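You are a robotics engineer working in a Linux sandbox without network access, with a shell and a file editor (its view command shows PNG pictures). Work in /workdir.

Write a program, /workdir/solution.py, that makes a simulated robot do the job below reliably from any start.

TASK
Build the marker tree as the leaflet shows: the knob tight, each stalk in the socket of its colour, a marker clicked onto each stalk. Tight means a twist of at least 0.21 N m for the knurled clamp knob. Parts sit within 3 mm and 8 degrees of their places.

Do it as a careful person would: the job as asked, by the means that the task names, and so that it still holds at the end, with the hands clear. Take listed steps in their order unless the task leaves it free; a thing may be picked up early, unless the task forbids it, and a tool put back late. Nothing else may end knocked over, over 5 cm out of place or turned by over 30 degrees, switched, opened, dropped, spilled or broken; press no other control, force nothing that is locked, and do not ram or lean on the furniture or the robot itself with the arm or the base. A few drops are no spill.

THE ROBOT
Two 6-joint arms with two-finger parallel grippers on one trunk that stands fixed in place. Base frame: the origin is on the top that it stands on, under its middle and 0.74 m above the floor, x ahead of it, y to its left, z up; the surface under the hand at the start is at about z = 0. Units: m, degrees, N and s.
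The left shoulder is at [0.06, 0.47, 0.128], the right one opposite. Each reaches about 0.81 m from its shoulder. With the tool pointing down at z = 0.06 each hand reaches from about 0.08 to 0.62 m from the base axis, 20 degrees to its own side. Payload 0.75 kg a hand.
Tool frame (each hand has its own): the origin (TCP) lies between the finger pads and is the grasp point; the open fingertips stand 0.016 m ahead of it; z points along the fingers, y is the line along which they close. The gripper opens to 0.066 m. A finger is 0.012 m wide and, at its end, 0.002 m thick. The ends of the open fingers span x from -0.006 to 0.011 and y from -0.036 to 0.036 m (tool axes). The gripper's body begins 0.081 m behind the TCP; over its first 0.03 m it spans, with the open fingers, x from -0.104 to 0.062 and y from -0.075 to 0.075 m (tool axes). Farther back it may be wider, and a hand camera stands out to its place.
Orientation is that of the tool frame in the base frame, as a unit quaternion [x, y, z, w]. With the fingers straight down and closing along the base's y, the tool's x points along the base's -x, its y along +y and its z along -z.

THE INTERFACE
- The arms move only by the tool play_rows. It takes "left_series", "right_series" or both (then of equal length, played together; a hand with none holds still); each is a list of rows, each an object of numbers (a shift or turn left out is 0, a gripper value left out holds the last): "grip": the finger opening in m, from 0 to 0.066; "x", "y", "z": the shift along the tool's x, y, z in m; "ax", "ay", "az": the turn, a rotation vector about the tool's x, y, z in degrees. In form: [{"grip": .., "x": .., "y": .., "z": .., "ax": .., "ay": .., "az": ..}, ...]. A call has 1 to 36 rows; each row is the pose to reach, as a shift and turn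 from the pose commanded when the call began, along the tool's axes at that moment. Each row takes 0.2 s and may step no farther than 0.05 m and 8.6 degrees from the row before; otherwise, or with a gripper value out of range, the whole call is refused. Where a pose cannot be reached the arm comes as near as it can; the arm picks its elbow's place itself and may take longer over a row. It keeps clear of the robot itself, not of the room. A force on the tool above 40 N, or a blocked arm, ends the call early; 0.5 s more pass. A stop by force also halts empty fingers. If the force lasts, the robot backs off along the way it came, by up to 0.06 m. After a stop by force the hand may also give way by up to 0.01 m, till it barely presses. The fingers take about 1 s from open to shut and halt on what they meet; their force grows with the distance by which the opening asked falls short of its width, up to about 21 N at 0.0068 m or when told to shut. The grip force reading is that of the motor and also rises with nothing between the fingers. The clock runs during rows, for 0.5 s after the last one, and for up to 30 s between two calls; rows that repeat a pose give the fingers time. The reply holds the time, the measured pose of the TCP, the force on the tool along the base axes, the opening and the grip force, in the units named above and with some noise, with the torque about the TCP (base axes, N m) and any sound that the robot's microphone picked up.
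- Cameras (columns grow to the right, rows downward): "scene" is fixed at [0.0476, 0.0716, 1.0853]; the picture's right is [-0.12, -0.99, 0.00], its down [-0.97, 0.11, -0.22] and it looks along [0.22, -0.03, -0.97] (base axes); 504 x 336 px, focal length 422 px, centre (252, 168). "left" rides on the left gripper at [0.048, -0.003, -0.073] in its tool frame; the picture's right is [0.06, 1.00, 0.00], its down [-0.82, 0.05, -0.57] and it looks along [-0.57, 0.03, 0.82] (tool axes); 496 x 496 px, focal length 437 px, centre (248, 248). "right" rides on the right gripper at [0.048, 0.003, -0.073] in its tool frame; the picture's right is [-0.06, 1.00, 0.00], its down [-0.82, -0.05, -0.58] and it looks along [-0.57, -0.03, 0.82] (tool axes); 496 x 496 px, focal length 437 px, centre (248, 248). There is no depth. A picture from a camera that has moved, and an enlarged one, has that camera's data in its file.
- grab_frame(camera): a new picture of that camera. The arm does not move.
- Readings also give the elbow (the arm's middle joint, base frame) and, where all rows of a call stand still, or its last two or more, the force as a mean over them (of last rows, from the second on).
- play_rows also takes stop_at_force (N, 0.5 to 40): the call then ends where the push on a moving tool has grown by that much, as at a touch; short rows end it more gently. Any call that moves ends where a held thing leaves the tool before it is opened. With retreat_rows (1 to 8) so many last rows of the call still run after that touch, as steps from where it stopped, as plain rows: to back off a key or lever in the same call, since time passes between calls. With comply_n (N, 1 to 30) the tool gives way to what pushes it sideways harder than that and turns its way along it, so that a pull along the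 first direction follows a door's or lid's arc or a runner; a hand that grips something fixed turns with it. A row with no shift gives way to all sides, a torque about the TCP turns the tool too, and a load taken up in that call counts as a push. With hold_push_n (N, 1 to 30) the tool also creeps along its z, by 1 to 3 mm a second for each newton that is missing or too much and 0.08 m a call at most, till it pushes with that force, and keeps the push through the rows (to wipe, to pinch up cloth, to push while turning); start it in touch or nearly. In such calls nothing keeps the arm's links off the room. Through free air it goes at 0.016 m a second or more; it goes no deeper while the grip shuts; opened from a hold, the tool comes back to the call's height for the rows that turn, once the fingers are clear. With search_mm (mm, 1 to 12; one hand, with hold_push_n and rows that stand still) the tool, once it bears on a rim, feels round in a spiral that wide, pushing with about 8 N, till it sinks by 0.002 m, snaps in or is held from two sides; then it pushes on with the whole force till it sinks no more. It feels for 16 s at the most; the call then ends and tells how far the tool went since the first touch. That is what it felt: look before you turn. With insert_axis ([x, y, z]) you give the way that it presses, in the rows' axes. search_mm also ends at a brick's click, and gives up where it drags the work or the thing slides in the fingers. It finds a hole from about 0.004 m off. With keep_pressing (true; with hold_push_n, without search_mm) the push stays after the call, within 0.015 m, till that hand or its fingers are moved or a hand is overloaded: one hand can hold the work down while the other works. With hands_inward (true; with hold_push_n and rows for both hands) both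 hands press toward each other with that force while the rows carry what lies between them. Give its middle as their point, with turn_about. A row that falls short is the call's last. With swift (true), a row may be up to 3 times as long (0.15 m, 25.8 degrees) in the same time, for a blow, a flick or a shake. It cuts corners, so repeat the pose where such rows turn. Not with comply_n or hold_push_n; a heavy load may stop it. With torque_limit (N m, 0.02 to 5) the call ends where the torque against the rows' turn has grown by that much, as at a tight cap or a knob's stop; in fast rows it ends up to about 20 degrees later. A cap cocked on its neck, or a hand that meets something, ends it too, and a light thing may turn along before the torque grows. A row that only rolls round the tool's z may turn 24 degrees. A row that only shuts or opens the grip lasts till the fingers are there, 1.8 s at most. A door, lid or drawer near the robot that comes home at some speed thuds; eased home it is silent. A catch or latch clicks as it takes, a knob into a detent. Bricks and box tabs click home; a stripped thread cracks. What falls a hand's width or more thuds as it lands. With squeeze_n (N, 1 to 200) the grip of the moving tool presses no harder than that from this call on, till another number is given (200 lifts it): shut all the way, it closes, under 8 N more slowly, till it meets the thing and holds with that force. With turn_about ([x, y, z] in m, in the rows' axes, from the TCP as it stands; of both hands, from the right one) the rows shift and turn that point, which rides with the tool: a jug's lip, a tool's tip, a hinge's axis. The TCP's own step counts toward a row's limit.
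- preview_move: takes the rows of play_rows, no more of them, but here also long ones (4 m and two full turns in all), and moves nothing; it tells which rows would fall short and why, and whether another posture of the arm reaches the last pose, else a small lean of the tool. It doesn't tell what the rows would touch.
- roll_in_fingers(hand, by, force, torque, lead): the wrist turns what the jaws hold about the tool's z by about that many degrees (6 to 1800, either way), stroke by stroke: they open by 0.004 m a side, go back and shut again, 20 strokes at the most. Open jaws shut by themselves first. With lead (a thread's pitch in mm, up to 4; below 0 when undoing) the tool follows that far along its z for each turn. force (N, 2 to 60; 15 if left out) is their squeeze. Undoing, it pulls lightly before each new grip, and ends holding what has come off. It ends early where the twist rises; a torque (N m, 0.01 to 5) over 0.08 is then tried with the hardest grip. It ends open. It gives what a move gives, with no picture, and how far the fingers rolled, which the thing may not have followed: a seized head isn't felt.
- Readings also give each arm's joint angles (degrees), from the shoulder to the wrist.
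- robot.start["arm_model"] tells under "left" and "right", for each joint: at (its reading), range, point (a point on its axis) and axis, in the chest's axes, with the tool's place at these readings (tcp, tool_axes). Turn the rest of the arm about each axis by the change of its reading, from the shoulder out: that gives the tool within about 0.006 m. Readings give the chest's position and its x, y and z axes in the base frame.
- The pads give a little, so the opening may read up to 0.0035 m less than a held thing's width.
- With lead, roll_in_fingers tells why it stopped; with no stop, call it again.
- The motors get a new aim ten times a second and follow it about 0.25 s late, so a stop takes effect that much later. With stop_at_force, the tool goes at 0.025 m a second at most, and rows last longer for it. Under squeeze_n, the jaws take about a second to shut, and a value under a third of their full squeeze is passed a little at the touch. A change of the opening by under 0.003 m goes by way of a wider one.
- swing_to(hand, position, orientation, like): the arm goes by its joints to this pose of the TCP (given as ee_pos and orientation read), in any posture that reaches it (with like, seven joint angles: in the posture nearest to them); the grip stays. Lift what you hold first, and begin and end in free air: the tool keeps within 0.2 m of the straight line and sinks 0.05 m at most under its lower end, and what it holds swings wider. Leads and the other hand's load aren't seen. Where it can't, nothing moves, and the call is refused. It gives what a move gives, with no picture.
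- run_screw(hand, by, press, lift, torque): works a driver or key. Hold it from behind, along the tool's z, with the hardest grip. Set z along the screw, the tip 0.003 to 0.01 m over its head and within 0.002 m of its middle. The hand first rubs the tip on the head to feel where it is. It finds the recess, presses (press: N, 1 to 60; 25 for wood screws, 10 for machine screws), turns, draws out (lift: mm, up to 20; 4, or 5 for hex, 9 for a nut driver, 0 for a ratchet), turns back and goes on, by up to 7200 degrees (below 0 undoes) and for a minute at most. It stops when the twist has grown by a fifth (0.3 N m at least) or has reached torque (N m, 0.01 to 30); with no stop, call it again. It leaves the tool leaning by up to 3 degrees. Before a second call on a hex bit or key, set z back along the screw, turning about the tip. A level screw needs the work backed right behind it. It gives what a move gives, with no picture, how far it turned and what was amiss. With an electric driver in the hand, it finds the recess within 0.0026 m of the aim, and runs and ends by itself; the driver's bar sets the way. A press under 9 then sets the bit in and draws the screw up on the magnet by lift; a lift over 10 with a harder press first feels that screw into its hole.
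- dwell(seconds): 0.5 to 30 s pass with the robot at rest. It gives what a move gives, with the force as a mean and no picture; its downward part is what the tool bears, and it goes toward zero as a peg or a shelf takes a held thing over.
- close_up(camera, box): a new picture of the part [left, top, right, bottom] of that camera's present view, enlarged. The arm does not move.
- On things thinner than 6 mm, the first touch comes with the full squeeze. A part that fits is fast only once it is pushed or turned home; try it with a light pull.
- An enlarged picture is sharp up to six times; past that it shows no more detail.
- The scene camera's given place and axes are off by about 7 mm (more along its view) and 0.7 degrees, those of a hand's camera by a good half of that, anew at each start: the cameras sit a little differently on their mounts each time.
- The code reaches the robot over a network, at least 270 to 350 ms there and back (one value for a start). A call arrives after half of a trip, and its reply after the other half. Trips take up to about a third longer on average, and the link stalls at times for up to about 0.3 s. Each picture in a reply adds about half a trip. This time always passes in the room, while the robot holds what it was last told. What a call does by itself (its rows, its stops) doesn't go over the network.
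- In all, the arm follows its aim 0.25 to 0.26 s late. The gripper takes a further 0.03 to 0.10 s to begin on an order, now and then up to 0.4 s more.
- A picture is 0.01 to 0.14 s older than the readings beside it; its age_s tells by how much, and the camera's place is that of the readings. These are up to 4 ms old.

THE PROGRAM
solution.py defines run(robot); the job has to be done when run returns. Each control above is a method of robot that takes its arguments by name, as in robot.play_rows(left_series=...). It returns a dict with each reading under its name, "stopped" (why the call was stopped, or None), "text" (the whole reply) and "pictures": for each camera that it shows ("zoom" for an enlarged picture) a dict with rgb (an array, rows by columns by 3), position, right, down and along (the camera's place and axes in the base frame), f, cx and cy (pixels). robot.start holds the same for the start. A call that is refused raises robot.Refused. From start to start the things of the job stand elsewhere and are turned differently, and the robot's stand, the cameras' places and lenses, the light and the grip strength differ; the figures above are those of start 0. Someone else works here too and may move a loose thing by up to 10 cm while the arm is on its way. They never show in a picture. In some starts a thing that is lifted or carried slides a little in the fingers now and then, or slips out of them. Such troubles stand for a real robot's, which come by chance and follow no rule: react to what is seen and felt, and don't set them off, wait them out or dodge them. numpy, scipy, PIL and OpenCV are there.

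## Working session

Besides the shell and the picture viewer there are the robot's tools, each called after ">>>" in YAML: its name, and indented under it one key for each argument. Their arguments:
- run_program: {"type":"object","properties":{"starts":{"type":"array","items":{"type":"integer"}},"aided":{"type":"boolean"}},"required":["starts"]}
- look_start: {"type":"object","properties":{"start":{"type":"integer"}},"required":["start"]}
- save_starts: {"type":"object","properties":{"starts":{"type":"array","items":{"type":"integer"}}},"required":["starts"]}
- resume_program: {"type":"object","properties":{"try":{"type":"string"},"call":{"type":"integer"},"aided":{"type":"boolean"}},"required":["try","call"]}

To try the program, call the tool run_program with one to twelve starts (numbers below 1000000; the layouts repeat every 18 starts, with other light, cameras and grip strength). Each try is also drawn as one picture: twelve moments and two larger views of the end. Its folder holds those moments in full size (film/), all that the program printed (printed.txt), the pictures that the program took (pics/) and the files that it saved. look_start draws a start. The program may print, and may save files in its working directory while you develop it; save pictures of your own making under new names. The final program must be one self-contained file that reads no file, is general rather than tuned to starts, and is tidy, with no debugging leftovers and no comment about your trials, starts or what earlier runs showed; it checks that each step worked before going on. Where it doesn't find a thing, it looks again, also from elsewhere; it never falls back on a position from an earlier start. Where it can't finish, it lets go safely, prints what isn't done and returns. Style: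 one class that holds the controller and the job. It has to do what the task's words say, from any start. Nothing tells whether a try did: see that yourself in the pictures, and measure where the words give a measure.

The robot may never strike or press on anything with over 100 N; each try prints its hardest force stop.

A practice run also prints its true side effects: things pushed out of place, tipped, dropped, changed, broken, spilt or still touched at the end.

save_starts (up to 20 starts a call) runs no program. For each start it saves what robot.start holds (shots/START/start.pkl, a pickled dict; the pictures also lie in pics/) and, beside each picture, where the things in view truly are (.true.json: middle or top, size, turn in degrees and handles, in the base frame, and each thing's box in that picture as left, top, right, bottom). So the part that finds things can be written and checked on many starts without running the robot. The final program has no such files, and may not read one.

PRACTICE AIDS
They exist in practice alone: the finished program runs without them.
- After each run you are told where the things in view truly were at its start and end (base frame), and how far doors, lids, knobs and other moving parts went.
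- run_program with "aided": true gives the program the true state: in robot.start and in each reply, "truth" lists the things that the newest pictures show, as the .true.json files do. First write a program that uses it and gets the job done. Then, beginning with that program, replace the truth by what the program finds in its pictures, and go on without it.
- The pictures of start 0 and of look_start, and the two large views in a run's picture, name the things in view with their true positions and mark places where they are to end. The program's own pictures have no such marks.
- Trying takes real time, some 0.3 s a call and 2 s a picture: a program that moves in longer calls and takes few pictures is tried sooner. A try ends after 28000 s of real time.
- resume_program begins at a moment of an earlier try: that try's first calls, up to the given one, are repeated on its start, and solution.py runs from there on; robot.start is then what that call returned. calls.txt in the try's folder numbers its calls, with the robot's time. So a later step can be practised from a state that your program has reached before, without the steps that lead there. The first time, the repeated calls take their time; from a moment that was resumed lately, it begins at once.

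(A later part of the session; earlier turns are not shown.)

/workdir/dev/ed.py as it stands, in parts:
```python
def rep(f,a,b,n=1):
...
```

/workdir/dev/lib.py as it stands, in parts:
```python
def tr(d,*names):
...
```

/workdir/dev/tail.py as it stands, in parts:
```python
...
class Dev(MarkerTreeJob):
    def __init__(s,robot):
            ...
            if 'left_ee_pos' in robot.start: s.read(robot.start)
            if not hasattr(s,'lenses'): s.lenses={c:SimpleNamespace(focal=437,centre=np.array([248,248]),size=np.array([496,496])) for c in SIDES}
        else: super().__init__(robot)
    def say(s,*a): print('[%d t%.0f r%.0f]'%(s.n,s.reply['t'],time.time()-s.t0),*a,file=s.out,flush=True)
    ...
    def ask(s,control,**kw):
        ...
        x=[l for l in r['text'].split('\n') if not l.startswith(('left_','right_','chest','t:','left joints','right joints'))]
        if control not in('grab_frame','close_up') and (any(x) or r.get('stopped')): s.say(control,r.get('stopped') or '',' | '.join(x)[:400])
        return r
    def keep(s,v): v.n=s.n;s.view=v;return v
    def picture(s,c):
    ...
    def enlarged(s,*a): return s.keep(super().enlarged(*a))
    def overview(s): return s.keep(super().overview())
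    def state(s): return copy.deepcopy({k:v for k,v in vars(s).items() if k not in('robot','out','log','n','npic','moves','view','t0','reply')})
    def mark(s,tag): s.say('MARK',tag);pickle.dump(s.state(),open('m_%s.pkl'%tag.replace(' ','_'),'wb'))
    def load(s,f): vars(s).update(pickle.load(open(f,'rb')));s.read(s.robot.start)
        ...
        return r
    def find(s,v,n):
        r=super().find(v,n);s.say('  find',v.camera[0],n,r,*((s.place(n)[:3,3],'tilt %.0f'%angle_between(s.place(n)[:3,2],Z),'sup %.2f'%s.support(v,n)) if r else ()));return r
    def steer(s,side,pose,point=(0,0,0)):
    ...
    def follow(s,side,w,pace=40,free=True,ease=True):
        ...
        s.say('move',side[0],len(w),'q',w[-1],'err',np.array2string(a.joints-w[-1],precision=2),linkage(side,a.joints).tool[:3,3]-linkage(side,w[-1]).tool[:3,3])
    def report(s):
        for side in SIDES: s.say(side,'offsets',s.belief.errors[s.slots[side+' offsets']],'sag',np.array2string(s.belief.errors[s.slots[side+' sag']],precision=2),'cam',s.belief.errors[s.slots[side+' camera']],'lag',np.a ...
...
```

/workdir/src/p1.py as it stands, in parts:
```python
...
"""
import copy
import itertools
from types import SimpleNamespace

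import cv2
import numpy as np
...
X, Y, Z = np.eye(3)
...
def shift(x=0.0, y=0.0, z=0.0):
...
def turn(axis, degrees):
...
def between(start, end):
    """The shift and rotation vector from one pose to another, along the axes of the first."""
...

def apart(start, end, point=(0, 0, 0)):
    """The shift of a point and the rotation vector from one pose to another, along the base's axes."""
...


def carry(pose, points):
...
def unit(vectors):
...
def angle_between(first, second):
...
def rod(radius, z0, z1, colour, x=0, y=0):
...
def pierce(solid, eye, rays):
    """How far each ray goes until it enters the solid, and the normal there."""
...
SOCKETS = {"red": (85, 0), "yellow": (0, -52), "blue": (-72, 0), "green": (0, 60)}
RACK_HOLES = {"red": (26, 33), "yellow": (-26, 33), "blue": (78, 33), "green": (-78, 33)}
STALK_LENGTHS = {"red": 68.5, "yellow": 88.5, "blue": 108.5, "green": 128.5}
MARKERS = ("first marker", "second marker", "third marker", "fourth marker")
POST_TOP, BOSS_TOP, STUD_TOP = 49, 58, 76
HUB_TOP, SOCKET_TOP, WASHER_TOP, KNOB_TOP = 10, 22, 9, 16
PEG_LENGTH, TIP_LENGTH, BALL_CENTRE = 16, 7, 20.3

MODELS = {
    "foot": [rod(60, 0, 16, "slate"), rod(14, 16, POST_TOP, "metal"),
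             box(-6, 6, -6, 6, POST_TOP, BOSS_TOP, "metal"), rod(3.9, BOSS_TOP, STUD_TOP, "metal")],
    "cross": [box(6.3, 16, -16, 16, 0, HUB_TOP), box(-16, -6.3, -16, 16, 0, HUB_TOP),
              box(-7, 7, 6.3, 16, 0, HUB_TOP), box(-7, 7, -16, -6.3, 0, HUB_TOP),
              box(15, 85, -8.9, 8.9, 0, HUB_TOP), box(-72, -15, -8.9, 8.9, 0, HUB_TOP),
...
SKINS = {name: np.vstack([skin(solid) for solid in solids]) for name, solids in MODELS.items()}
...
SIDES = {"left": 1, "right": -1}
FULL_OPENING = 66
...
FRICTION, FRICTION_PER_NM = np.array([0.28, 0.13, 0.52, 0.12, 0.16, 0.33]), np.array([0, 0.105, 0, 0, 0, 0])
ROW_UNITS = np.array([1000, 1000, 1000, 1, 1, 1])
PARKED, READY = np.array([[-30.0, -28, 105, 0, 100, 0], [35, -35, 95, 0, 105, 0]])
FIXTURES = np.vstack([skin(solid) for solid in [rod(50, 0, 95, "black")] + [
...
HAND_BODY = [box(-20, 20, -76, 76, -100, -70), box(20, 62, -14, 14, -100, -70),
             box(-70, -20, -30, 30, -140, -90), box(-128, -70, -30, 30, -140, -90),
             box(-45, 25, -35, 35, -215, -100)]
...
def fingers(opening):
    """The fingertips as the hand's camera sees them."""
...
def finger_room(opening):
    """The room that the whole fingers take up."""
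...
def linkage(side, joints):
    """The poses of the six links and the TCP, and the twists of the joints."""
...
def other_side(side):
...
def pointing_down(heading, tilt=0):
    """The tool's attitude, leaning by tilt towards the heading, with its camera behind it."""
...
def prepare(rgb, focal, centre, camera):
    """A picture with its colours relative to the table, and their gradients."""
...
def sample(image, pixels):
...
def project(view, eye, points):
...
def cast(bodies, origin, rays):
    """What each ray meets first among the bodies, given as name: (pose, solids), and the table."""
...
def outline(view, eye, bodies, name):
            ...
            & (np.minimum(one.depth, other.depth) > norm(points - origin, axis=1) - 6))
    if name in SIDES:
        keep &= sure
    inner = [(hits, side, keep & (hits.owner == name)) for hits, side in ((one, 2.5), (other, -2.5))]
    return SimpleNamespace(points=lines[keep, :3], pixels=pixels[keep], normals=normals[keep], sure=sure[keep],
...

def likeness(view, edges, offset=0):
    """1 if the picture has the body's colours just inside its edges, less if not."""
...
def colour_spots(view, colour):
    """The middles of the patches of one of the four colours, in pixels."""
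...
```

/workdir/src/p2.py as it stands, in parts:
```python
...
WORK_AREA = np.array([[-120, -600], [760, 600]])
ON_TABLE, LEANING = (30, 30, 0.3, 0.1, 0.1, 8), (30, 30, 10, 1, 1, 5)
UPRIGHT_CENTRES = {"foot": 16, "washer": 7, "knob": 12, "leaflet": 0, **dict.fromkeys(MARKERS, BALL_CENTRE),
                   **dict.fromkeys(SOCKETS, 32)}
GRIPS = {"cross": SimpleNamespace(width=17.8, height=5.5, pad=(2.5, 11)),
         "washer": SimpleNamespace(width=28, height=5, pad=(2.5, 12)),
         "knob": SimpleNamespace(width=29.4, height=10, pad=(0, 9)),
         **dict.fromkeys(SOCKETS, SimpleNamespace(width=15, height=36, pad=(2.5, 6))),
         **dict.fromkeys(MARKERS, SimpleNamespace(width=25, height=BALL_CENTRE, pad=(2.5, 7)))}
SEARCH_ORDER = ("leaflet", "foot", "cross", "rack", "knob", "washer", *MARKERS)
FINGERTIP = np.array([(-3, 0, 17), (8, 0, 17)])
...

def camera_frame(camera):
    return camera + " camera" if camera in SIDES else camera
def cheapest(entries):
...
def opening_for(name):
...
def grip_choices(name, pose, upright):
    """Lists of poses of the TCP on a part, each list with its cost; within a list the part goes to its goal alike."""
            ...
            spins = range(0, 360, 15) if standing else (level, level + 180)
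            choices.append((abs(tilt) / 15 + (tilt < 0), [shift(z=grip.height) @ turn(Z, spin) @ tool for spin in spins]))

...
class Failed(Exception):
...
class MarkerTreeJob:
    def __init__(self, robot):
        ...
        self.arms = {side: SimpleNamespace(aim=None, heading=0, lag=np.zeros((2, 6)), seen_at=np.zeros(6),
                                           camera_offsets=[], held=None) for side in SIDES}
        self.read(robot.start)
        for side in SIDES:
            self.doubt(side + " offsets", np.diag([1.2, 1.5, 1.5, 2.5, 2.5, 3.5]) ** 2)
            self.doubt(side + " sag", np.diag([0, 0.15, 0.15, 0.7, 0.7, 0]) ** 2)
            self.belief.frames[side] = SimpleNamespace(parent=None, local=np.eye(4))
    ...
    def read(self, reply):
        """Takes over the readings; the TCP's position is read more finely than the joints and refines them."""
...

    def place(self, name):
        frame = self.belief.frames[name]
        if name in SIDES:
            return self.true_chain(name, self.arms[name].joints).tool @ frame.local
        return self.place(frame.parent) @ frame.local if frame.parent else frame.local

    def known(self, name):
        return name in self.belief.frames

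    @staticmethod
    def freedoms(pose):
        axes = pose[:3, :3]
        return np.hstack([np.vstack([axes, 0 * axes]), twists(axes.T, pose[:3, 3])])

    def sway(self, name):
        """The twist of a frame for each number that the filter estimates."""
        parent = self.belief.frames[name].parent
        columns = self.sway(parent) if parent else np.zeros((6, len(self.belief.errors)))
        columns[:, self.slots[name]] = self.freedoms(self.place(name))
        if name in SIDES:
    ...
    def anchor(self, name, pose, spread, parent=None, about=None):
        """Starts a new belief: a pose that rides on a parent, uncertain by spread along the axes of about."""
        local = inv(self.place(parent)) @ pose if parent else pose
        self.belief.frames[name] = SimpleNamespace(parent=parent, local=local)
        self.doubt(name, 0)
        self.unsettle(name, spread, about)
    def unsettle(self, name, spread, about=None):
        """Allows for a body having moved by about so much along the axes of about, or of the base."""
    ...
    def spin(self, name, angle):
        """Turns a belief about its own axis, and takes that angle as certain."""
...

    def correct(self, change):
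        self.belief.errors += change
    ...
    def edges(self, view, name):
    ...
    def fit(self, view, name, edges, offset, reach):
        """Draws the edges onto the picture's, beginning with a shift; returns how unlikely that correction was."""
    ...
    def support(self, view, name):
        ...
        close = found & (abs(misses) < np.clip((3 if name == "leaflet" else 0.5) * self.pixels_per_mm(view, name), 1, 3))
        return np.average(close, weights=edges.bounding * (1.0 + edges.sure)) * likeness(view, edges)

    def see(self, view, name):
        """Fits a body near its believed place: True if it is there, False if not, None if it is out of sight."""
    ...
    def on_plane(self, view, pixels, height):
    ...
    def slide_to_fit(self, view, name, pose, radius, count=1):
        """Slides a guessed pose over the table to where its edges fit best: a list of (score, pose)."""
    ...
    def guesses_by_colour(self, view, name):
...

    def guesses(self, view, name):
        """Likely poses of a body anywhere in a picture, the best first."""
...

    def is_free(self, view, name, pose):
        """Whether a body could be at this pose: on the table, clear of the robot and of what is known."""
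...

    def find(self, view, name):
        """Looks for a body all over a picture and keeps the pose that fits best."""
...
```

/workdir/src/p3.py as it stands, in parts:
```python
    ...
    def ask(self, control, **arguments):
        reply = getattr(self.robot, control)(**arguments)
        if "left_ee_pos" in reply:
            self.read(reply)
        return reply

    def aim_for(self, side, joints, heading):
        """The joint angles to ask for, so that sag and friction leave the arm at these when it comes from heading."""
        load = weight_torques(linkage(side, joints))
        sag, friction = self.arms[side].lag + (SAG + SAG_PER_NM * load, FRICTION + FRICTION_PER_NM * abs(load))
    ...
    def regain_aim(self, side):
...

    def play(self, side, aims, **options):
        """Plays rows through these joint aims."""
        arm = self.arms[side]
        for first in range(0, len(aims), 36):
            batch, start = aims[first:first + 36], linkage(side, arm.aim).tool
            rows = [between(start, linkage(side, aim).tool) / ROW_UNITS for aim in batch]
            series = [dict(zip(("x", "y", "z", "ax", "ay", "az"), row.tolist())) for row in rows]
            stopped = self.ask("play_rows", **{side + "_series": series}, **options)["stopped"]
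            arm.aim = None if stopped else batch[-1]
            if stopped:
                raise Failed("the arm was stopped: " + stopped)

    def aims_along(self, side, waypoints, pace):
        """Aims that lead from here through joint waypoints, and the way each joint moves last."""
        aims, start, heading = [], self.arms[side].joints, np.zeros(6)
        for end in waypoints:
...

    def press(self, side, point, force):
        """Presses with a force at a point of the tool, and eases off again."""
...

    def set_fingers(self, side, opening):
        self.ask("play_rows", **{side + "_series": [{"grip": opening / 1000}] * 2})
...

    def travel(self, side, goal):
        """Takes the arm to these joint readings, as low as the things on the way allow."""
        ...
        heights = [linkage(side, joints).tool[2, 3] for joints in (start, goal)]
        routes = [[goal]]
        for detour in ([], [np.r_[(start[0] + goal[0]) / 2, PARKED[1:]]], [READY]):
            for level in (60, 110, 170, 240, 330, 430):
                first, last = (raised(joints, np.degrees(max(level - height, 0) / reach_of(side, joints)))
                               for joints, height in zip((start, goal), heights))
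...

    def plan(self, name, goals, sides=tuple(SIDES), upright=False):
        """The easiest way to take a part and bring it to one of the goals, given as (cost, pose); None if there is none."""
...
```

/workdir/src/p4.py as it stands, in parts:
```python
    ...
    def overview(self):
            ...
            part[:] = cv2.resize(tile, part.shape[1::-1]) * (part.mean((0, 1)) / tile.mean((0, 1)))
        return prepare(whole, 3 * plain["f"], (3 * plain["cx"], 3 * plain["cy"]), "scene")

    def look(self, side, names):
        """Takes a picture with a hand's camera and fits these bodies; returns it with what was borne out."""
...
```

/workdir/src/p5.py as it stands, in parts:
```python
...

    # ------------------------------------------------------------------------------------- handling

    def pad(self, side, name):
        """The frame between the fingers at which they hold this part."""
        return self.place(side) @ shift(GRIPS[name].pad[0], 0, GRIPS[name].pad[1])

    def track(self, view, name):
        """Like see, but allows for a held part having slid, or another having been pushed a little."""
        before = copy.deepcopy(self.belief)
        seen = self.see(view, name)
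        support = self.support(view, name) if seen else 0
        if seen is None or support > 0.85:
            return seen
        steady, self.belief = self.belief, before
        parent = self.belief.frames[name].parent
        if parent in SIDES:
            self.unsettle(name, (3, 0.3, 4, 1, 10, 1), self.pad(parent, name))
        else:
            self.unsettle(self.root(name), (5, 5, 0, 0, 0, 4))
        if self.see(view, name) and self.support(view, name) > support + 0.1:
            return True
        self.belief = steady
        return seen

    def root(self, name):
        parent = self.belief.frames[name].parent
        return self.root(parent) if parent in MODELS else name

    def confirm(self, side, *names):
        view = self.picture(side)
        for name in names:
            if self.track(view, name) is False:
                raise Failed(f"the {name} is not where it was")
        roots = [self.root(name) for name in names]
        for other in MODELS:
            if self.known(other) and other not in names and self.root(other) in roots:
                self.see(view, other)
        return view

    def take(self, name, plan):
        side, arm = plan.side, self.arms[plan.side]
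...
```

View /workdir/v/m.png

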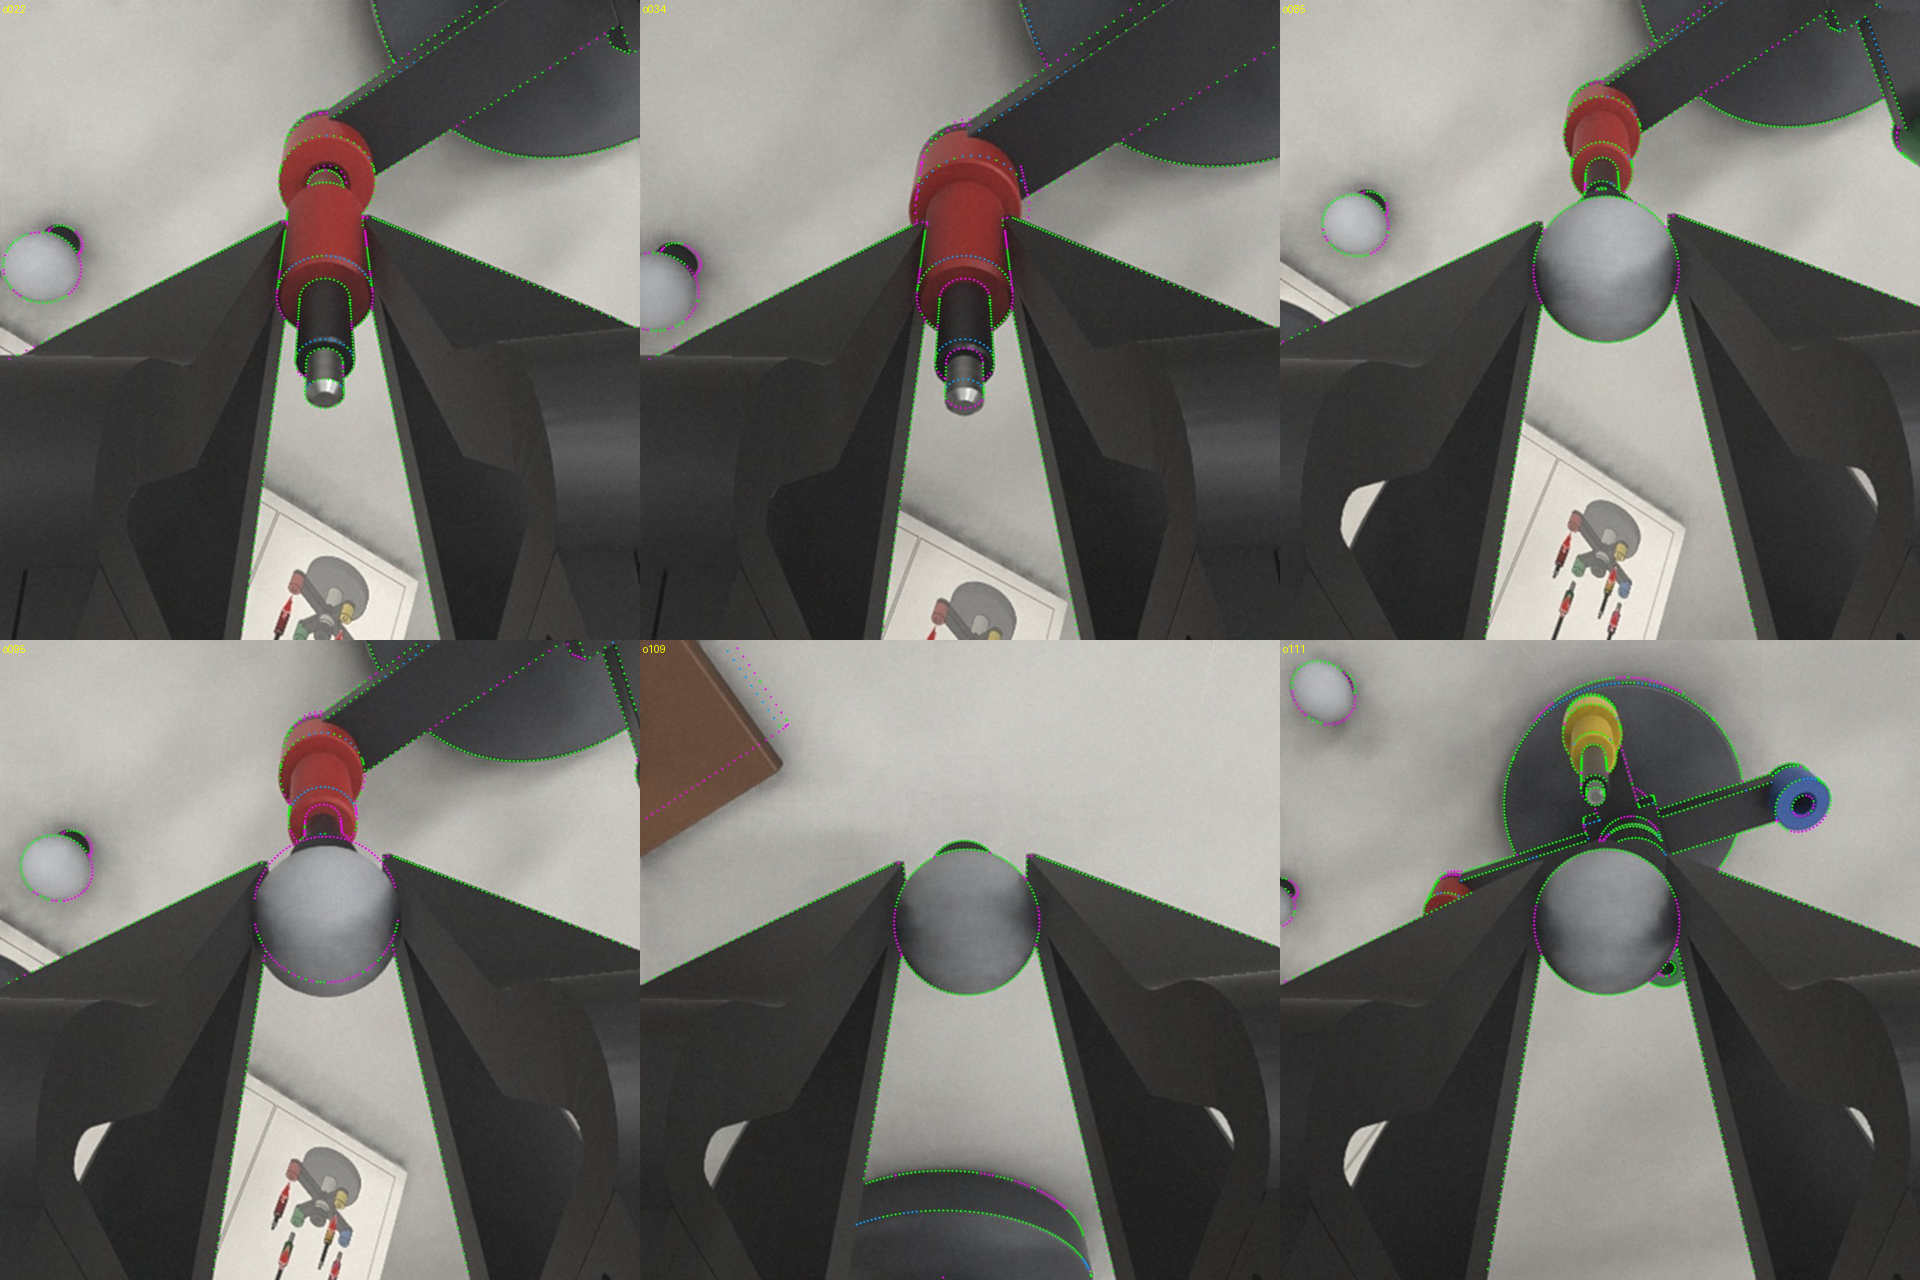

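```bash
cd /workdir && for r in 013 014; do echo == $r; sed -n '/^def job/,$p' runs/${r}_start0/solution.py | grep -v STATES; grep -v "  see\|\] move\|offsets\|foot:" runs/${r}_start0/dev.txt | cut -c1-210 | tail -42; done
```

```text
== 013
def job(d):
    side='left';arm=d.arms[side]
    d.advance(side,-1.5*Z)
    roll(d,side,140,torque_limit=0.15);d.look(side,[]);tr(d,'knob','foot')
    for k in range(9):
        d.set_fingers(side,42);roll(d,side,arm.joints[5]-140,23);d.set_fingers(side,0)
        d.advance(side,-1*Z)
        s=roll(d,side,280,12,torque_limit=0.15);d.look(side,[]);tr(d,'knob','foot')
        if s: break
    d.mark('snug')
[2 t270 r7] roll 140 q-a [-0.04  1.34  0.25 -0.08 -0.57  0.55] q6 -133.2 [258.9 -52.6  94.6] open 28.2 [0.27, 0.03, 0.13] [1.3, -7.6, -0.2]
[3 t270 r9] TRUTH marker foot [244. -56.  38.] y165.0 t0; knurled clamp knob [244. -56.  83.] y-37.0 t0;
[5 t276 r14] roll -273.4 q-a [-0.04  1.28  0.61  0.12 -0.08 -0.85] q6 138.8 [256.5 -50.4  93.4] open 42.1 [-0.1, -0.01, -0.07] [-1.2, 5.1, -1.7]
[8 t285 r31] roll 280 q-a [-0.07  1.22  0.74  0.01  0.2   0.65] q6 -139.7 [256.7 -48.7  92.4] open 28.3 [-0.16, 0.08, 0.17] [-3.3, 6.7, -0.2]
[9 t285 r33] TRUTH marker foot [246. -54.  38.] y168.0 t0; knurled clamp knob [246. -54.  82.] y47.0 t0;
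[11 t291 r39] roll -280.1 q-a [-0.06  1.18  0.84 -0.09 -0.38 -0.85] q6 138.9 [257.4 -50.4  92.3] open 42.3 [0.06, -0.01, -0.08] [2.4, -5.1, 0.7]
[14 t300 r54] roll 280 q-a [-0.33  1.32  0.56 -0.08 -0.51  0.75] q6 -139.5 [260.4 -50.6  91.4] open 28.3 [0.12, 0.06, 0.1] [1.3, -3.1, -0.2]
[15 t300 r55] TRUTH marker foot [246. -54.  38.] y168.0 t0; knurled clamp knob [246. -54.  81.] y132.0 t0;
[17 t306 r62] roll -280.2 q-a [-0.25  1.29  0.76  0.02 -0.1  -0.85] q6 139.1 [258.5 -49.1  90.7] open 42.4 [0.09, 0.01, -0.1] [2.1, -3.0, 0.4]
[20 t315 r78] roll 280 q-a [-0.22  1.19  0.89  0.03 -0.31  0.55] q6 -139.5 [258.4 -49.4  90. ] open 29.0 [-0.03, 0.1, 0.15] [-0.5, -1.7, -0.1]
[21 t315 r79] TRUTH marker foot [246. -54.  38.] y168.0 t0; knurled clamp knob [246. -54.  80.] y-147.0 t0;
[23 t320 r85] roll -279.6 q-a [-0.15  1.16  0.96  0.01 -0.31 -0.85] q6 138.7 [257.7 -49.5  89.9] open 42.0 [0.1, 0.01, -0.09] [1.5, -2.5, -0.3]
[26 t329 r101] roll 280 q-a [-0.22  1.23  0.8  -0.11 -0.36  0.75] q6 -139.7 [259.  -49.7  89.2] open 28.3 [-0.01, 0.08, 0.13] [2.2, -6.4, 0.2]
[27 t329 r103] TRUTH marker foot [246. -54.  38.] y168.0 t0; knurled clamp knob [246. -54.  79.] y-67.0 t0;
[29 t335 r110] roll -280.4 q-a [-0.2   1.2   1.02 -0.01 -0.32 -0.75] q6 139.2 [258.2 -49.2  88.3] open 42.4 [-0.14, -0.02, -0.06] [-0.5, 2.9, -1.7]
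[32 t344 r131] roll 280 q-a [-0.16  1.38  0.65 -0.29 -0.32  0.45] q6 -139.6 [259.2 -50.   87.6] open 28.3 [0.05, 0.03, 0.1] [2.7, -6.9, 2.6]
[33 t344 r133] TRUTH marker foot [246. -54.  38.] y168.0 t0; knurled clamp knob [246. -54.  78.] y14.0 t0;
[35 t351 r142] roll -280.0 q-a [-0.15  1.32  0.87  0.01 -0.22 -0.55] q6 139.4 [257.7 -49.5  87.1] open 42.3 [-0.03, 0.0, -0.12] [3.0, -4.4, 0.0]
[38 t360 r164] roll 280 q-a [-0.18  1.23  0.97 -0.2  -0.58  0.75] q6 -139.3 [259.1 -49.9  86.5] open 29.0 [0.03, 0.04, 0.12] [4.6, -11.8, 2.0]
[39 t360 r166] TRUTH marker foot [246. -54.  38.] y168.0 t0; knurled clamp knob [246. -54.  77.] y96.0 t0;
[41 t366 r172] roll -279.9 q-a [-0.19  1.2   0.74 -0.   -0.19 -0.65] q6 139.2 [258.3 -49.7  87.9] open 42.0 [-0.04, 0.02, -0.07] [1.7, -3.2, 0.3]
[44 t371 r182] play_rows stopped in row 5 (left hand): the torque grew by the amount asked; the commanded pose is now the measured one stopped in row 5 (left hand): the torque grew by the amount asked; the comm
[45 t372 r185] roll 280 q-a [ 0.05  1.55  0.44 -0.05  0.02  0.03] q6 94.5 [259.2 -49.6  87.7] open 28.6 [-0.08, 0.03, -0.22] [1.3, -1.1, 1.1]
[46 t372 r186] TRUTH marker foot [246. -54.  38.] y168.0 t0; knurled clamp knob [246. -54.  77.] y48.0 t0;
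[46 t372 r186] MARK snug
== 014
def job(d):
    side='left';arm=d.arms[side]
    for k in range(14):
        roll(d,side,2 if k<8 else 5)
        if k%2: d.look(side,[]);tr(d,'knob','foot')
    d.set_fingers(side,42);roll(d,side,5);d.set_fingers(side,0)
    for k in range(6):
        roll(d,side,-1.5)
    d.look(side,[]);tr(d,'knob','foot')
[1 t373 r2] roll 2 q-a [ 0.04  1.53  0.47 -0.05  0.01  0.93] q6 93.4 [259.3 -49.4  87.8] open 28.6 [0.26, 0.08, 0.37] [2.7, -7.5, 1.6]
[2 t374 r4] roll 2 q-a [ 0.04  1.53  0.46 -0.05 -0.    1.03] q6 91.5 [259.3 -49.5  87.8] open 28.8 [0.25, 0.05, 0.34] [2.3, -7.8, 0.8]
[3 t374 r6] TRUTH marker foot [246. -54.  38.] y168.0 t0; knurled clamp knob [246. -54.  77.] y46.0 t0;
[4 t376 r8] roll 2 q-a [ 0.03  1.36  0.81 -0.05 -0.31  1.13] q6 89.6 [259.4 -49.4  87.7] open 29.0 [0.14, 0.04, 0.4] [4.8, -12.3, 3.4]
[5 t378 r11] roll 2 q-a [-0.02  1.63  0.27  0.03  0.2   0.53] q6 87.0 [259.6 -49.3  87.9] open 29.0 [0.33, 0.1, 0.18] [1.0, -5.2, 1.7]
[6 t378 r12] TRUTH marker foot [246. -54.  38.] y167.0 t0; knurled clamp knob [246. -54.  77.] y45.0 t0;
[7 t380 r15] roll 2 q-a [-0.01  1.59  0.36  0.03  0.11  0.73] q6 85.2 [259.5 -49.3  87.8] open 29.0 [0.14, 0.06, 0.29] [3.1, -10.9, 2.9]
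[8 t381 r17] roll 2 q-a [-0.02  1.56  0.43  0.03  0.01  0.83] q6 83.3 [259.6 -49.4  87.8] open 29.0 [0.21, 0.05, 0.29] [2.5, -7.9, 0.3]
[9 t381 r18] TRUTH marker foot [246. -54.  38.] y167.0 t0; knurled clamp knob [246. -54.  77.] y45.0 t0;
[10 t382 r21] roll 2 q-a [-0.02  1.56  0.43  0.03  0.01  0.73] q6 81.2 [259.6 -49.4  87.8] open 29.0 [0.14, 0.02, 0.29] [2.6, -7.6, 1.5]
[11 t384 r24] roll 2 q-a [-0.02  1.28  0.97  0.03 -0.47  0.83] q6 79.3 [259.6 -49.3  87.6] open 29.0 [0.19, 0.1, 0.26] [4.5, -13.8, 3.9]
[12 t384 r25] TRUTH marker foot [246. -54.  38.] y167.0 t0; knurled clamp knob [246. -54.  77.] y45.0 t0;
[13 t385 r28] roll 5 q-a [-0.03  1.43  0.59  0.02 -0.18  0.63] q6 74.1 [259.8 -49.5  88.2] open 28.8 [-0.09, -0.03, 0.2] [-3.7, 9.6, -7.0]
[14 t386 r30] roll 5 q-a [-0.03  1.39  0.68 -0.08 -0.26  0.83] q6 69.3 [260.1 -49.4  88. ] open 28.3 [0.14, 0.1, 0.29] [3.4, -11.8, 4.4]
[15 t386 r32] TRUTH marker foot [246. -54.  38.] y167.0 t0; knurled clamp knob [246. -54.  77.] y45.0 t0;
[16 t388 r36] roll 5 q-a [-0.01  1.65  0.14  0.13  0.32  0.93] q6 64.4 [259.2 -49.4  88.3] open 28.3 [-0.19, -0.03, 0.43] [-4.9, 11.4, -6.6]
[17 t389 r38] roll 5 q-a [-0.    1.61  0.25  0.23  0.29  0.93] q6 59.4 [258.7 -49.4  88.2] open 28.3 [-0.02, -0.03, 0.5] [1.1, -4.5, 1.6]
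[18 t389 r40] TRUTH marker foot [245. -53.  38.] y166.0 t0; knurled clamp knob [245. -53.  77.] y40.0 t0;
[19 t391 r44] roll 5 q-a [0.05 1.6  0.27 0.35 0.42 0.93] q6 54.4 [257.6 -49.2  88.2] open 28.6 [-0.03, -0.07, 0.43] [1.2, -4.6, 2.5]
[20 t392 r46] roll 5 q-a [0.17 1.52 0.44 0.23 0.48 1.13] q6 49.6 [256.6 -48.8  88.1] open 29.0 [-0.11, 0.04, 0.4] [0.0, -2.3, 2.6]
[21 t392 r48] TRUTH marker foot [245. -53.  38.] y166.0 t0; knurled clamp knob [245. -53.  77.] y39.0 t0;
[23 t396 r53] roll 5 q-a [ 0.23  1.48  0.56  0.11 -0.17  0.13] q6 43.6 [257.1 -50.6  87.8] open 41.8 [0.08, -0.02, 0.04] [3.3, -9.2, 1.0]
[25 t398 r57] roll -1.5 q-a [ 0.16  1.48  0.53 -0.08  0.19 -0.97] q6 44.0 [258.  -49.   87.9] open 29.0 [0.15, 0.05, -0.32] [1.3, -3.9, -1.1]
[26 t400 r59] roll -1.5 q-a [ 0.14  1.48  0.54 -0.09  0.1  -0.77] q6 45.7 [258.3 -49.2  88. ] open 29.0 [0.05, 0.1, -0.32] [2.5, -4.5, -0.4]
[27 t401 r62] roll -1.5 q-a [ 0.16  1.47  0.52 -0.14  0.09 -1.07] q6 46.9 [258.4 -49.3  88.1] open 29.0 [0.06, 0.1, -0.27] [2.4, -4.6, -0.7]
[28 t402 r64] roll -1.5 q-a [ 0.13  1.47  0.54 -0.15  0.01 -0.77] q6 48.7 [258.8 -49.4  88.1] open 29.0 [0.11, 0.06, -0.3] [2.0, -5.4, 1.0]
[29 t403 r67] roll -1.5 q-a [ 0.09  1.41  0.65 -0.17 -0.11 -0.87] q6 50.1 [259.1 -49.3  88.1] open 29.0 [0.24, -0.08, -0.23] [5.9, -10.1, 2.2]
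[30 t404 r69] roll -1.5 q-a [ 0.07  1.4   0.66 -0.07 -0.08 -0.97] q6 51.5 [258.9 -49.2  88.1] open 29.0 [0.01, 0.01, -0.24] [1.3, -1.2, -0.2]
[31 t404 r70] TRUTH marker foot [245. -53.  38.] y166.0 t0; knurled clamp knob [245. -53.  77.] y40.0 t0;
```

```bash
cd /workdir && python3 - <<'E'
import pickle,glob,numpy as np
for f in sorted(glob.glob('runs/0[01][09]*/log.pkl')):
    L=pickle.load(open(f,'rb'))
    for n,(c,kw,r) in enumerate(L):
        for k in ('left_series','right_series'):
            if k in kw:
                v=np.array([[x.get(a,0) for a in('ax','ay','az')] for x in kw[k]])
                if len(v)>1 and np.linalg.norm(np.diff(v,axis=0),axis=1).max()>60: print(f,n,len(v),r['stopped'],round(r['t']-L[n-1][2]['t'],1))
L=pickle.load(open('runs/013_start0/log.pkl','rb'));print(L[44][2]['text'][:600])
for f in sorted(glob.glob('runs/01[01]*/log.pkl')):
    L=pickle.load(open(f,'rb'))
    for n,(c,kw,r) in enumerate(L):
        if r.get('stopped') or r.get('heard'): print(f,n,r.get('stopped'),r.get('heard'))
E
grep -h "tilt" -r shots/*/pics/000_scene.true.json | head -0; python3 - <<'E'
import json,glob
for s in range(18):
    T={}
    for f in glob.glob(f'/workdir/shots/{s}/pics/*.true.json'):
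        for t in json.load(open(f))['things']: T[(t['name'],tuple(t['centre']))]=t
    print(s,[(t['name'][-6:],t['centre'],t['tilt']) for t in T.values() if t['tilt']>5 and t['name']!='leaflet'], [ (t['name'],t['centre'][:2]) for t in T.values() if not any(k in t['name'] for k in('marker','washer','knob','leaflet'))])
E
```

```text
t: 370.7
left_ee_pos: [0.2526, -0.0442, 0.0851]
left_orientation: [-0.219, 0.976, 0.018, -0.01]
left_force: [1.3, -1.1, 1.1]
left_ft_torque: [-0.08, 0.03, -0.22]
left_gripper_width: 0.0286
left_grip_force: 20.3
left_joint angles: [69.1, 46.0, 0.0, 45.8, 0.9, 90.5, 94.4]
left_elbow: [0.1521, 0.23, 0.2941]
right_ee_pos: [0.2474, -0.5764, 0.2884]
right_orientation: [0.258, 0.966, -0.009, 0.028]
right_force: [0.1, 0.0, 0.0]
right_ft_torque: [0.01, 0.0, -0.04]
right_gripper_width: 0.066
right_grip_force: 0.0
right_joint angles: [-29.5, -28.1, 0.0, 105.1, -0.2, 99.6, 0.4]
right_elbow: [-0.0171, -0.4
runs/011_start2/log.pkl 12 stopped in row 10 (left hand): the held thing left the tool; the commanded pose is now the measured one None
0 [] [('pencil', [0.645, 0.375])]
1 [] [('tape measure', [0.625, -0.475])]
2 [] [('pencil', [0.645, 0.475]), ('tape measure', [0.625, -0.475])]
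3 [] [('pencil', [0.645, 0.425])]
4 [] [('tape measure', [0.575, -0.425])]
5 [] [('pencil', [0.595, 0.425]), ('tape measure', [0.575, -0.525])]
6 [] [('tape measure', [0.625, -0.425]), ('masking tape', [0.635, -0.68])]
7 [('marker', [0.004, -0.179, 0.011], 73)] [('tape measure', [0.525, -0.475])]
8 [] [('pencil', [0.645, 0.375])]
9 [] []
10 [] []
11 [] []
12 [] [('tape measure', [0.575, -0.425])]
13 [] [('pencil', [0.595, 0.525]), ('tape measure', [0.575, -0.425])]
14 [] [('pencil', [0.645, 0.425])]
15 [] [('tape measure', [0.625, -0.475])]
16 [] []
17 [] [('pencil', [0.645, 0.425])]
```

```bash
cd /workdir && export OMP_NUM_THREADS=1 OPENBLAS_NUM_THREADS=1 && cp -r src /tmp/src_old && PYTHONPATH=$PYTHONPATH:/workdir/dev python3 - <<'E'
from ed import *
# ---- p1
rep('p1.py','''import copy
import itertools
''','''import copy
import itertools
from collections import Counter
from contextlib import contextmanager
''')
rep('p1.py','POST_TOP, BOSS_TOP, STUD_TOP = 49, 58, 76','POST_TOP, BOSS_TOP, STUD_TOP, THREAD_PITCH = 49.5, 58, 76, 1.25')
rep('p1.py','PEG_LENGTH, TIP_LENGTH, BALL_CENTRE = 16, 7, 20.3','PEG_LENGTH, TIP_LENGTH, BALL_CENTRE, RACK_FLOOR = 16.5, 7, 20.3, 6')
rep('p1.py','''    if name in SIDES:
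        keep &= sure
''','''    for side in SIDES:
        keep &= sure if name == side else (one.owner != side) & (other.owner != side)
''')
rep('p1.py','''def apart(start''','''def rows_between(start, poses):
    """The rows that lead through these poses; a turn that passes half a circle is counted on."""
    rows, last = [], np.zeros(3)
    for pose in poses:
        motion = between(start, pose)
        last = min((motion[3:], motion[3:] - 360 * unit(motion[3:])), key=lambda way: norm(way - last))
        rows.append(dict(zip(("x", "y", "z", "ax", "ay", "az"), np.r_[motion[:3] / 1000, last].round(6).tolist())))
    return rows


def apart(start''')
rep('p1.py','ROW_UNITS = np.array([1000, 1000, 1000, 1, 1, 1])\n','')

# ---- p2
between('p2.py','ON_TABLE, LEANING','UPRIGHT_CENTRES','''ON_TABLE, LEANING, FALLEN = (30, 30, 0.3, 0.1, 0.1, 8), (30, 30, 10, 1, 1, 5), (30, 30, 2.5, 5, 5, 8)
SEATED = (0.4, 0.4, 0.4, 0.6, 0.6, 1.5)
''')
between('p2.py','SEARCH_ORDER =','def camera_frame','''PARTS = ("foot", "cross", *SOCKETS, "knob", "washer", *MARKERS)
SEARCH_ORDER = ("leaflet", "foot", "cross", "rack", *PARTS[2:])
SWEEP = ((260, 90), (260, 290), (80, 130), (440, 90), (440, 330), (-40, 220), (580, 450))
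FINGERTIP = np.array([(-3, 0, 17), (8, 0, 17)])
RETRY_SHIFTS = ((0, 0, 0), (0, 0, 0), (1.3, 0, 2), (-1.3, 0, -2), (0, 1.3, 3), (0, -1.3, -3))
TRIES = 10
FIRM_TWIST, LEAST_TWIST = 0.3, 0.24


def mounting(title, parts, parent, seat, entry, push=7, clear=None):
    """A step of the leaflet. Over its seat, the part hangs free above clear and has to fit from entry down."""
    return SimpleNamespace(title=title, parts=parts, parent=parent, seat=seat, entry=entry, push=push, clear=clear or entry)


CROSS_STEP = mounting("the cross on the foot", ("cross",), "foot", shift(z=POST_TOP), 9, clear=27)
WASHER_STEP = mounting("the washer on the stud", ("washer",), "cross", shift(z=HUB_TOP), 17)
KNOB_STEP = mounting("the knob on the stud", ("knob",), "cross", shift(z=HUB_TOP + WASHER_TOP), 8)
TIGHT_STEP = SimpleNamespace(title="the knob tight", parts=())
STALK_STEPS = [mounting(f"the {colour} stalk in its socket", (colour,), "cross", shift(x, y, SOCKET_TOP - PEG_LENGTH),
                        PEG_LENGTH) for colour, (x, y) in SOCKETS.items()]
MARKER_STEPS = [mounting(f"a marker on the {colour} stalk", MARKERS, colour, shift(z=length - TIP_LENGTH), TIP_LENGTH, 14)
                for colour, length in STALK_LENGTHS.items()]
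STEPS = [CROSS_STEP, WASHER_STEP, KNOB_STEP, TIGHT_STEP, *STALK_STEPS, *MARKER_STEPS]


def label(name):
    return f"the {name} stalk" if name in SOCKETS else "the " + name


def spun(pose, pitch=15):
    return [pose @ turn(Z, angle) for angle in range(0, 360, pitch)]


def resting_poses(name):
    """The ways in which a part may rest, about the point by which it is found."""
    if name == "leaflet":
        return [turn(Z, heading) @ turn(X, 60.3) for heading in range(-105, -74, 3)]
    poses = [shift(z=RACK_FLOOR if name in SOCKETS else 0)]
    if name in MARKERS:
        poses += [pose @ turn(Y, 73.5) @ shift(z=-BALL_CENTRE) for pose in spun(shift(z=12.5), 20)]
    if name in SOCKETS:
        poses += [pose @ turn(Y, 90) @ shift(z=-32) for pose in spun(shift(z=7.5), 6)]
    return poses


''')
rep('p2.py','''            choices.append((abs(tilt) / 15 + (tilt < 0), [shift(z=grip.height) @ turn(Z, spin) @ tool for spin in spins]))''','''            cost = abs(tilt - 15 * (name in MARKERS)) / 15 + (tilt < 0)
            choices.append((cost, [shift(z=grip.height) @ turn(Z, spin) @ tool for spin in spins]))''')
rep('p2.py','''                                           camera_offsets=[], held=None) for side in SIDES}
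''','''                                           camera_offsets=[], held=None, fingers_seen=False) for side in SIDES}
        self.seats = {colour: ("rack", shift(x, y, RACK_FLOOR)) for colour, (x, y) in RACK_HOLES.items()}
        self.last_seen, self.fallen, self.mirages, self.jams = {}, set(), [], []
        self.table_view = self.turn_costs = None
        self.caught = self.tight = False
''')
rep('p2.py','''    def place(self, name):
        frame''','''    def place(self, name):
        if name is None:
            return np.eye(4)
        frame''')
rep('p2.py','''        return self.place(frame.parent) @ frame.local if frame.parent else frame.local

    def known(self, name):
        return name in self.belief.frames
''','''        return self.place(frame.parent) @ frame.local

    def known(self, name):
        return name in self.belief.frames

    def root(self, name):
        parent = self.belief.frames[name].parent
        return self.root(parent) if parent in MODELS else name

    def is_held(self, name):
        return any(arm.held == name for arm in self.arms.values())

    def seated_on(self, parent):
        return [name for name, (holder, _) in self.seats.items() if holder == parent]
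''')
rep('p2.py','''        local = inv(self.place(parent)) @ pose if parent else pose
        self.belief.frames[name] = SimpleNamespace(parent=parent, local=local)
''','''        self.belief.frames[name] = SimpleNamespace(parent=parent, local=inv(self.place(parent)) @ pose)
''')
rep('p2.py','''    def correct(self, change):''','''    def fill(self, parent):
        """Believes what is seated on a body to be there."""
        for name in self.seated_on(parent):
            self.anchor(name, self.place(parent) @ self.seats[name][1], SEATED, parent)
            self.fill(name)

    def forget(self, name):
        for child in [other for other, frame in self.belief.frames.items() if frame.parent == name]:
            self.forget(child)
        self.last_seen[name] = self.place(name)[:3, 3]
        del self.belief.frames[name]

    @contextmanager
    def imagining(self):
        kept = self.belief, self.seats
        self.belief, self.seats = copy.deepcopy(kept)
        try:
            yield
        finally:
            self.belief, self.seats = kept

    def correct(self, change):''')
rep('p2.py','''        return np.average(close, weights=edges.bounding * (1.0 + edges.sure)) * likeness(view, edges)
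''','''        share = np.average(close, weights=edges.bounding * (1.0 + edges.sure))
        return share if self.is_held(name) else share * likeness(view, edges)
''')
between('p2.py','    def guesses(self, view, name):','    def is_free','''    def grounded(self, view, pixel, height):
        """Where on the table, the rack or the foot a thing rests whose middle, so high, shows at this pixel."""
        floors = {name: (self.place(name), MODELS[name]) for name in ("foot", "rack") if self.known(name)}
        for level in (20, 16, RACK_FLOOR, 0):
            x, y, _ = self.on_plane(view, pixel, level + height)[0]
            if not level or abs(40 - cast(floors, np.array([x, y, 40]), -Z[None]).depth[0] - level) < 2:
                return x, y, level

    def guesses(self, view, name, nearby):
        """Likely poses of a body anywhere in a picture, or only where it is believed to show; the best first."""
        def ranked(found, count):
            chosen = []
            for score, pose in sorted(found, key=lambda guess: -guess[0]):
                if (len(chosen) < count and all(norm(between(pose, other)) > 6 for _, other in chosen)
                        and self.is_free(view, name, pose)):
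                    chosen.append((score, pose))
            return chosen

        if name in ("cross", "rack"):
            return ranked(self.guesses_by_colour(view, name), 4)
        rests, centre = resting_poses(name), (0, 0, UPRIGHT_CENTRES[name])
        if nearby is not None:
            pixels = [project(view, self.place(view.camera), carry(nearby, centre))]
        elif name in SOCKETS:
            pixels = colour_spots(view, name)
        else:
            tile = 200 if name == "leaflet" else 100
            grid = np.stack(np.meshgrid(*[np.arange(tile / 2, side, tile) for side in view.size]), -1)
            spots = [spot for spot in self.on_plane(view, grid, centre[2]) if (np.clip(spot[:2], *WORK_AREA) == spot[:2]).all()]
            rough = [guess for x, y, _ in spots for rest in (rests[1::2] if name == "leaflet" else rests[:1])
                     for guess in self.slide_to_fit(view, name, shift(x, y) @ rest, 0.6 * tile, 3)]
            pixels = [project(view, self.place(view.camera), carry(pose, centre)) for _, pose in ranked(rough, 10)]
        fine = []
        for pixel in pixels:
            poses = [shift(*self.on_plane(view, pixel, carry(rests[0], centre)[2])[0, :2]) @ rest for rest in rests]
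            if name in GRIPS:
                poses[name in SOCKETS:] = [shift(*self.grounded(view, pixel, carry(rest, centre)[2])) @ rest
                                           for rest in rests[name in SOCKETS:]]
            fine += ranked([guess for pose in poses for guess in self.slide_to_fit(view, name, pose, 20 if name == "leaflet" else 6)], 2)
        return ranked(fine, 8)

''')
between('p2.py','    def find(self, view, name):',None,'''    def turn_to_sockets(self, view):
        """Turns the believed foot so that the sockets of its cross lie on their colours."""
        spots = {colour: colour_spots(view, colour) for colour in SOCKETS}

        def miss(angle):
            cross = self.place("foot") @ turn(Z, angle) @ self.seats["cross"][1]
            pixels = project(view, self.place(view.camera), carry(cross, [(x, y, SOCKET_TOP) for x, y in SOCKETS.values()]))
            return sum(norm(spots[colour] - pixel, axis=1).min(initial=40) for colour, pixel in zip(SOCKETS, pixels))

        self.belief.frames["foot"].local = self.place("foot") @ turn(Z, min(range(360), key=miss))

    def find(self, view, name, needed=0.62, nearby=None):
        """Looks for a body in a picture, however it may rest, and keeps the pose that fits best."""
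        before, best = self.belief, (needed, self.belief)
        self.belief = empty = copy.deepcopy(before)
        if self.known(name):
            self.forget(name)
        for _, pose in self.guesses(view, name, nearby):
            self.belief = copy.deepcopy(empty)
            self.anchor(name, pose, LEANING if name == "leaflet" else FALLEN if name in self.fallen else ON_TABLE)
            bodies = [name]
            if name == "foot" and "cross" in self.seats:
                self.turn_to_sockets(view)
                bodies.append("cross")
            self.fill(name)
            for body in bodies:
                self.fit(view, body, self.edges(view, body), np.zeros(2), 7 if name == "leaflet" or body != name else 4)
            doubt = 0.15 * sum(norm(self.place(name)[:2, 3] - spot[:2]) < 15 for spot in self.mirages)
            best = max(best, (min(self.support(view, body) for body in bodies) - doubt, self.belief), key=lambda entry: entry[0])
        self.belief = best[1]
        if self.belief is not before:
            self.seats.pop(name, None)
            if name == "foot":
                self.turn_costs = None
        return self.belief is not before
''')

# ---- p3
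rep('p3.py','''        reply = getattr(self.robot, control)(**arguments)
        if "left_ee_pos" in reply:
            self.read(reply)
''','''        try:
            reply = getattr(self.robot, control)(**arguments)
        except self.robot.Refused as refusal:
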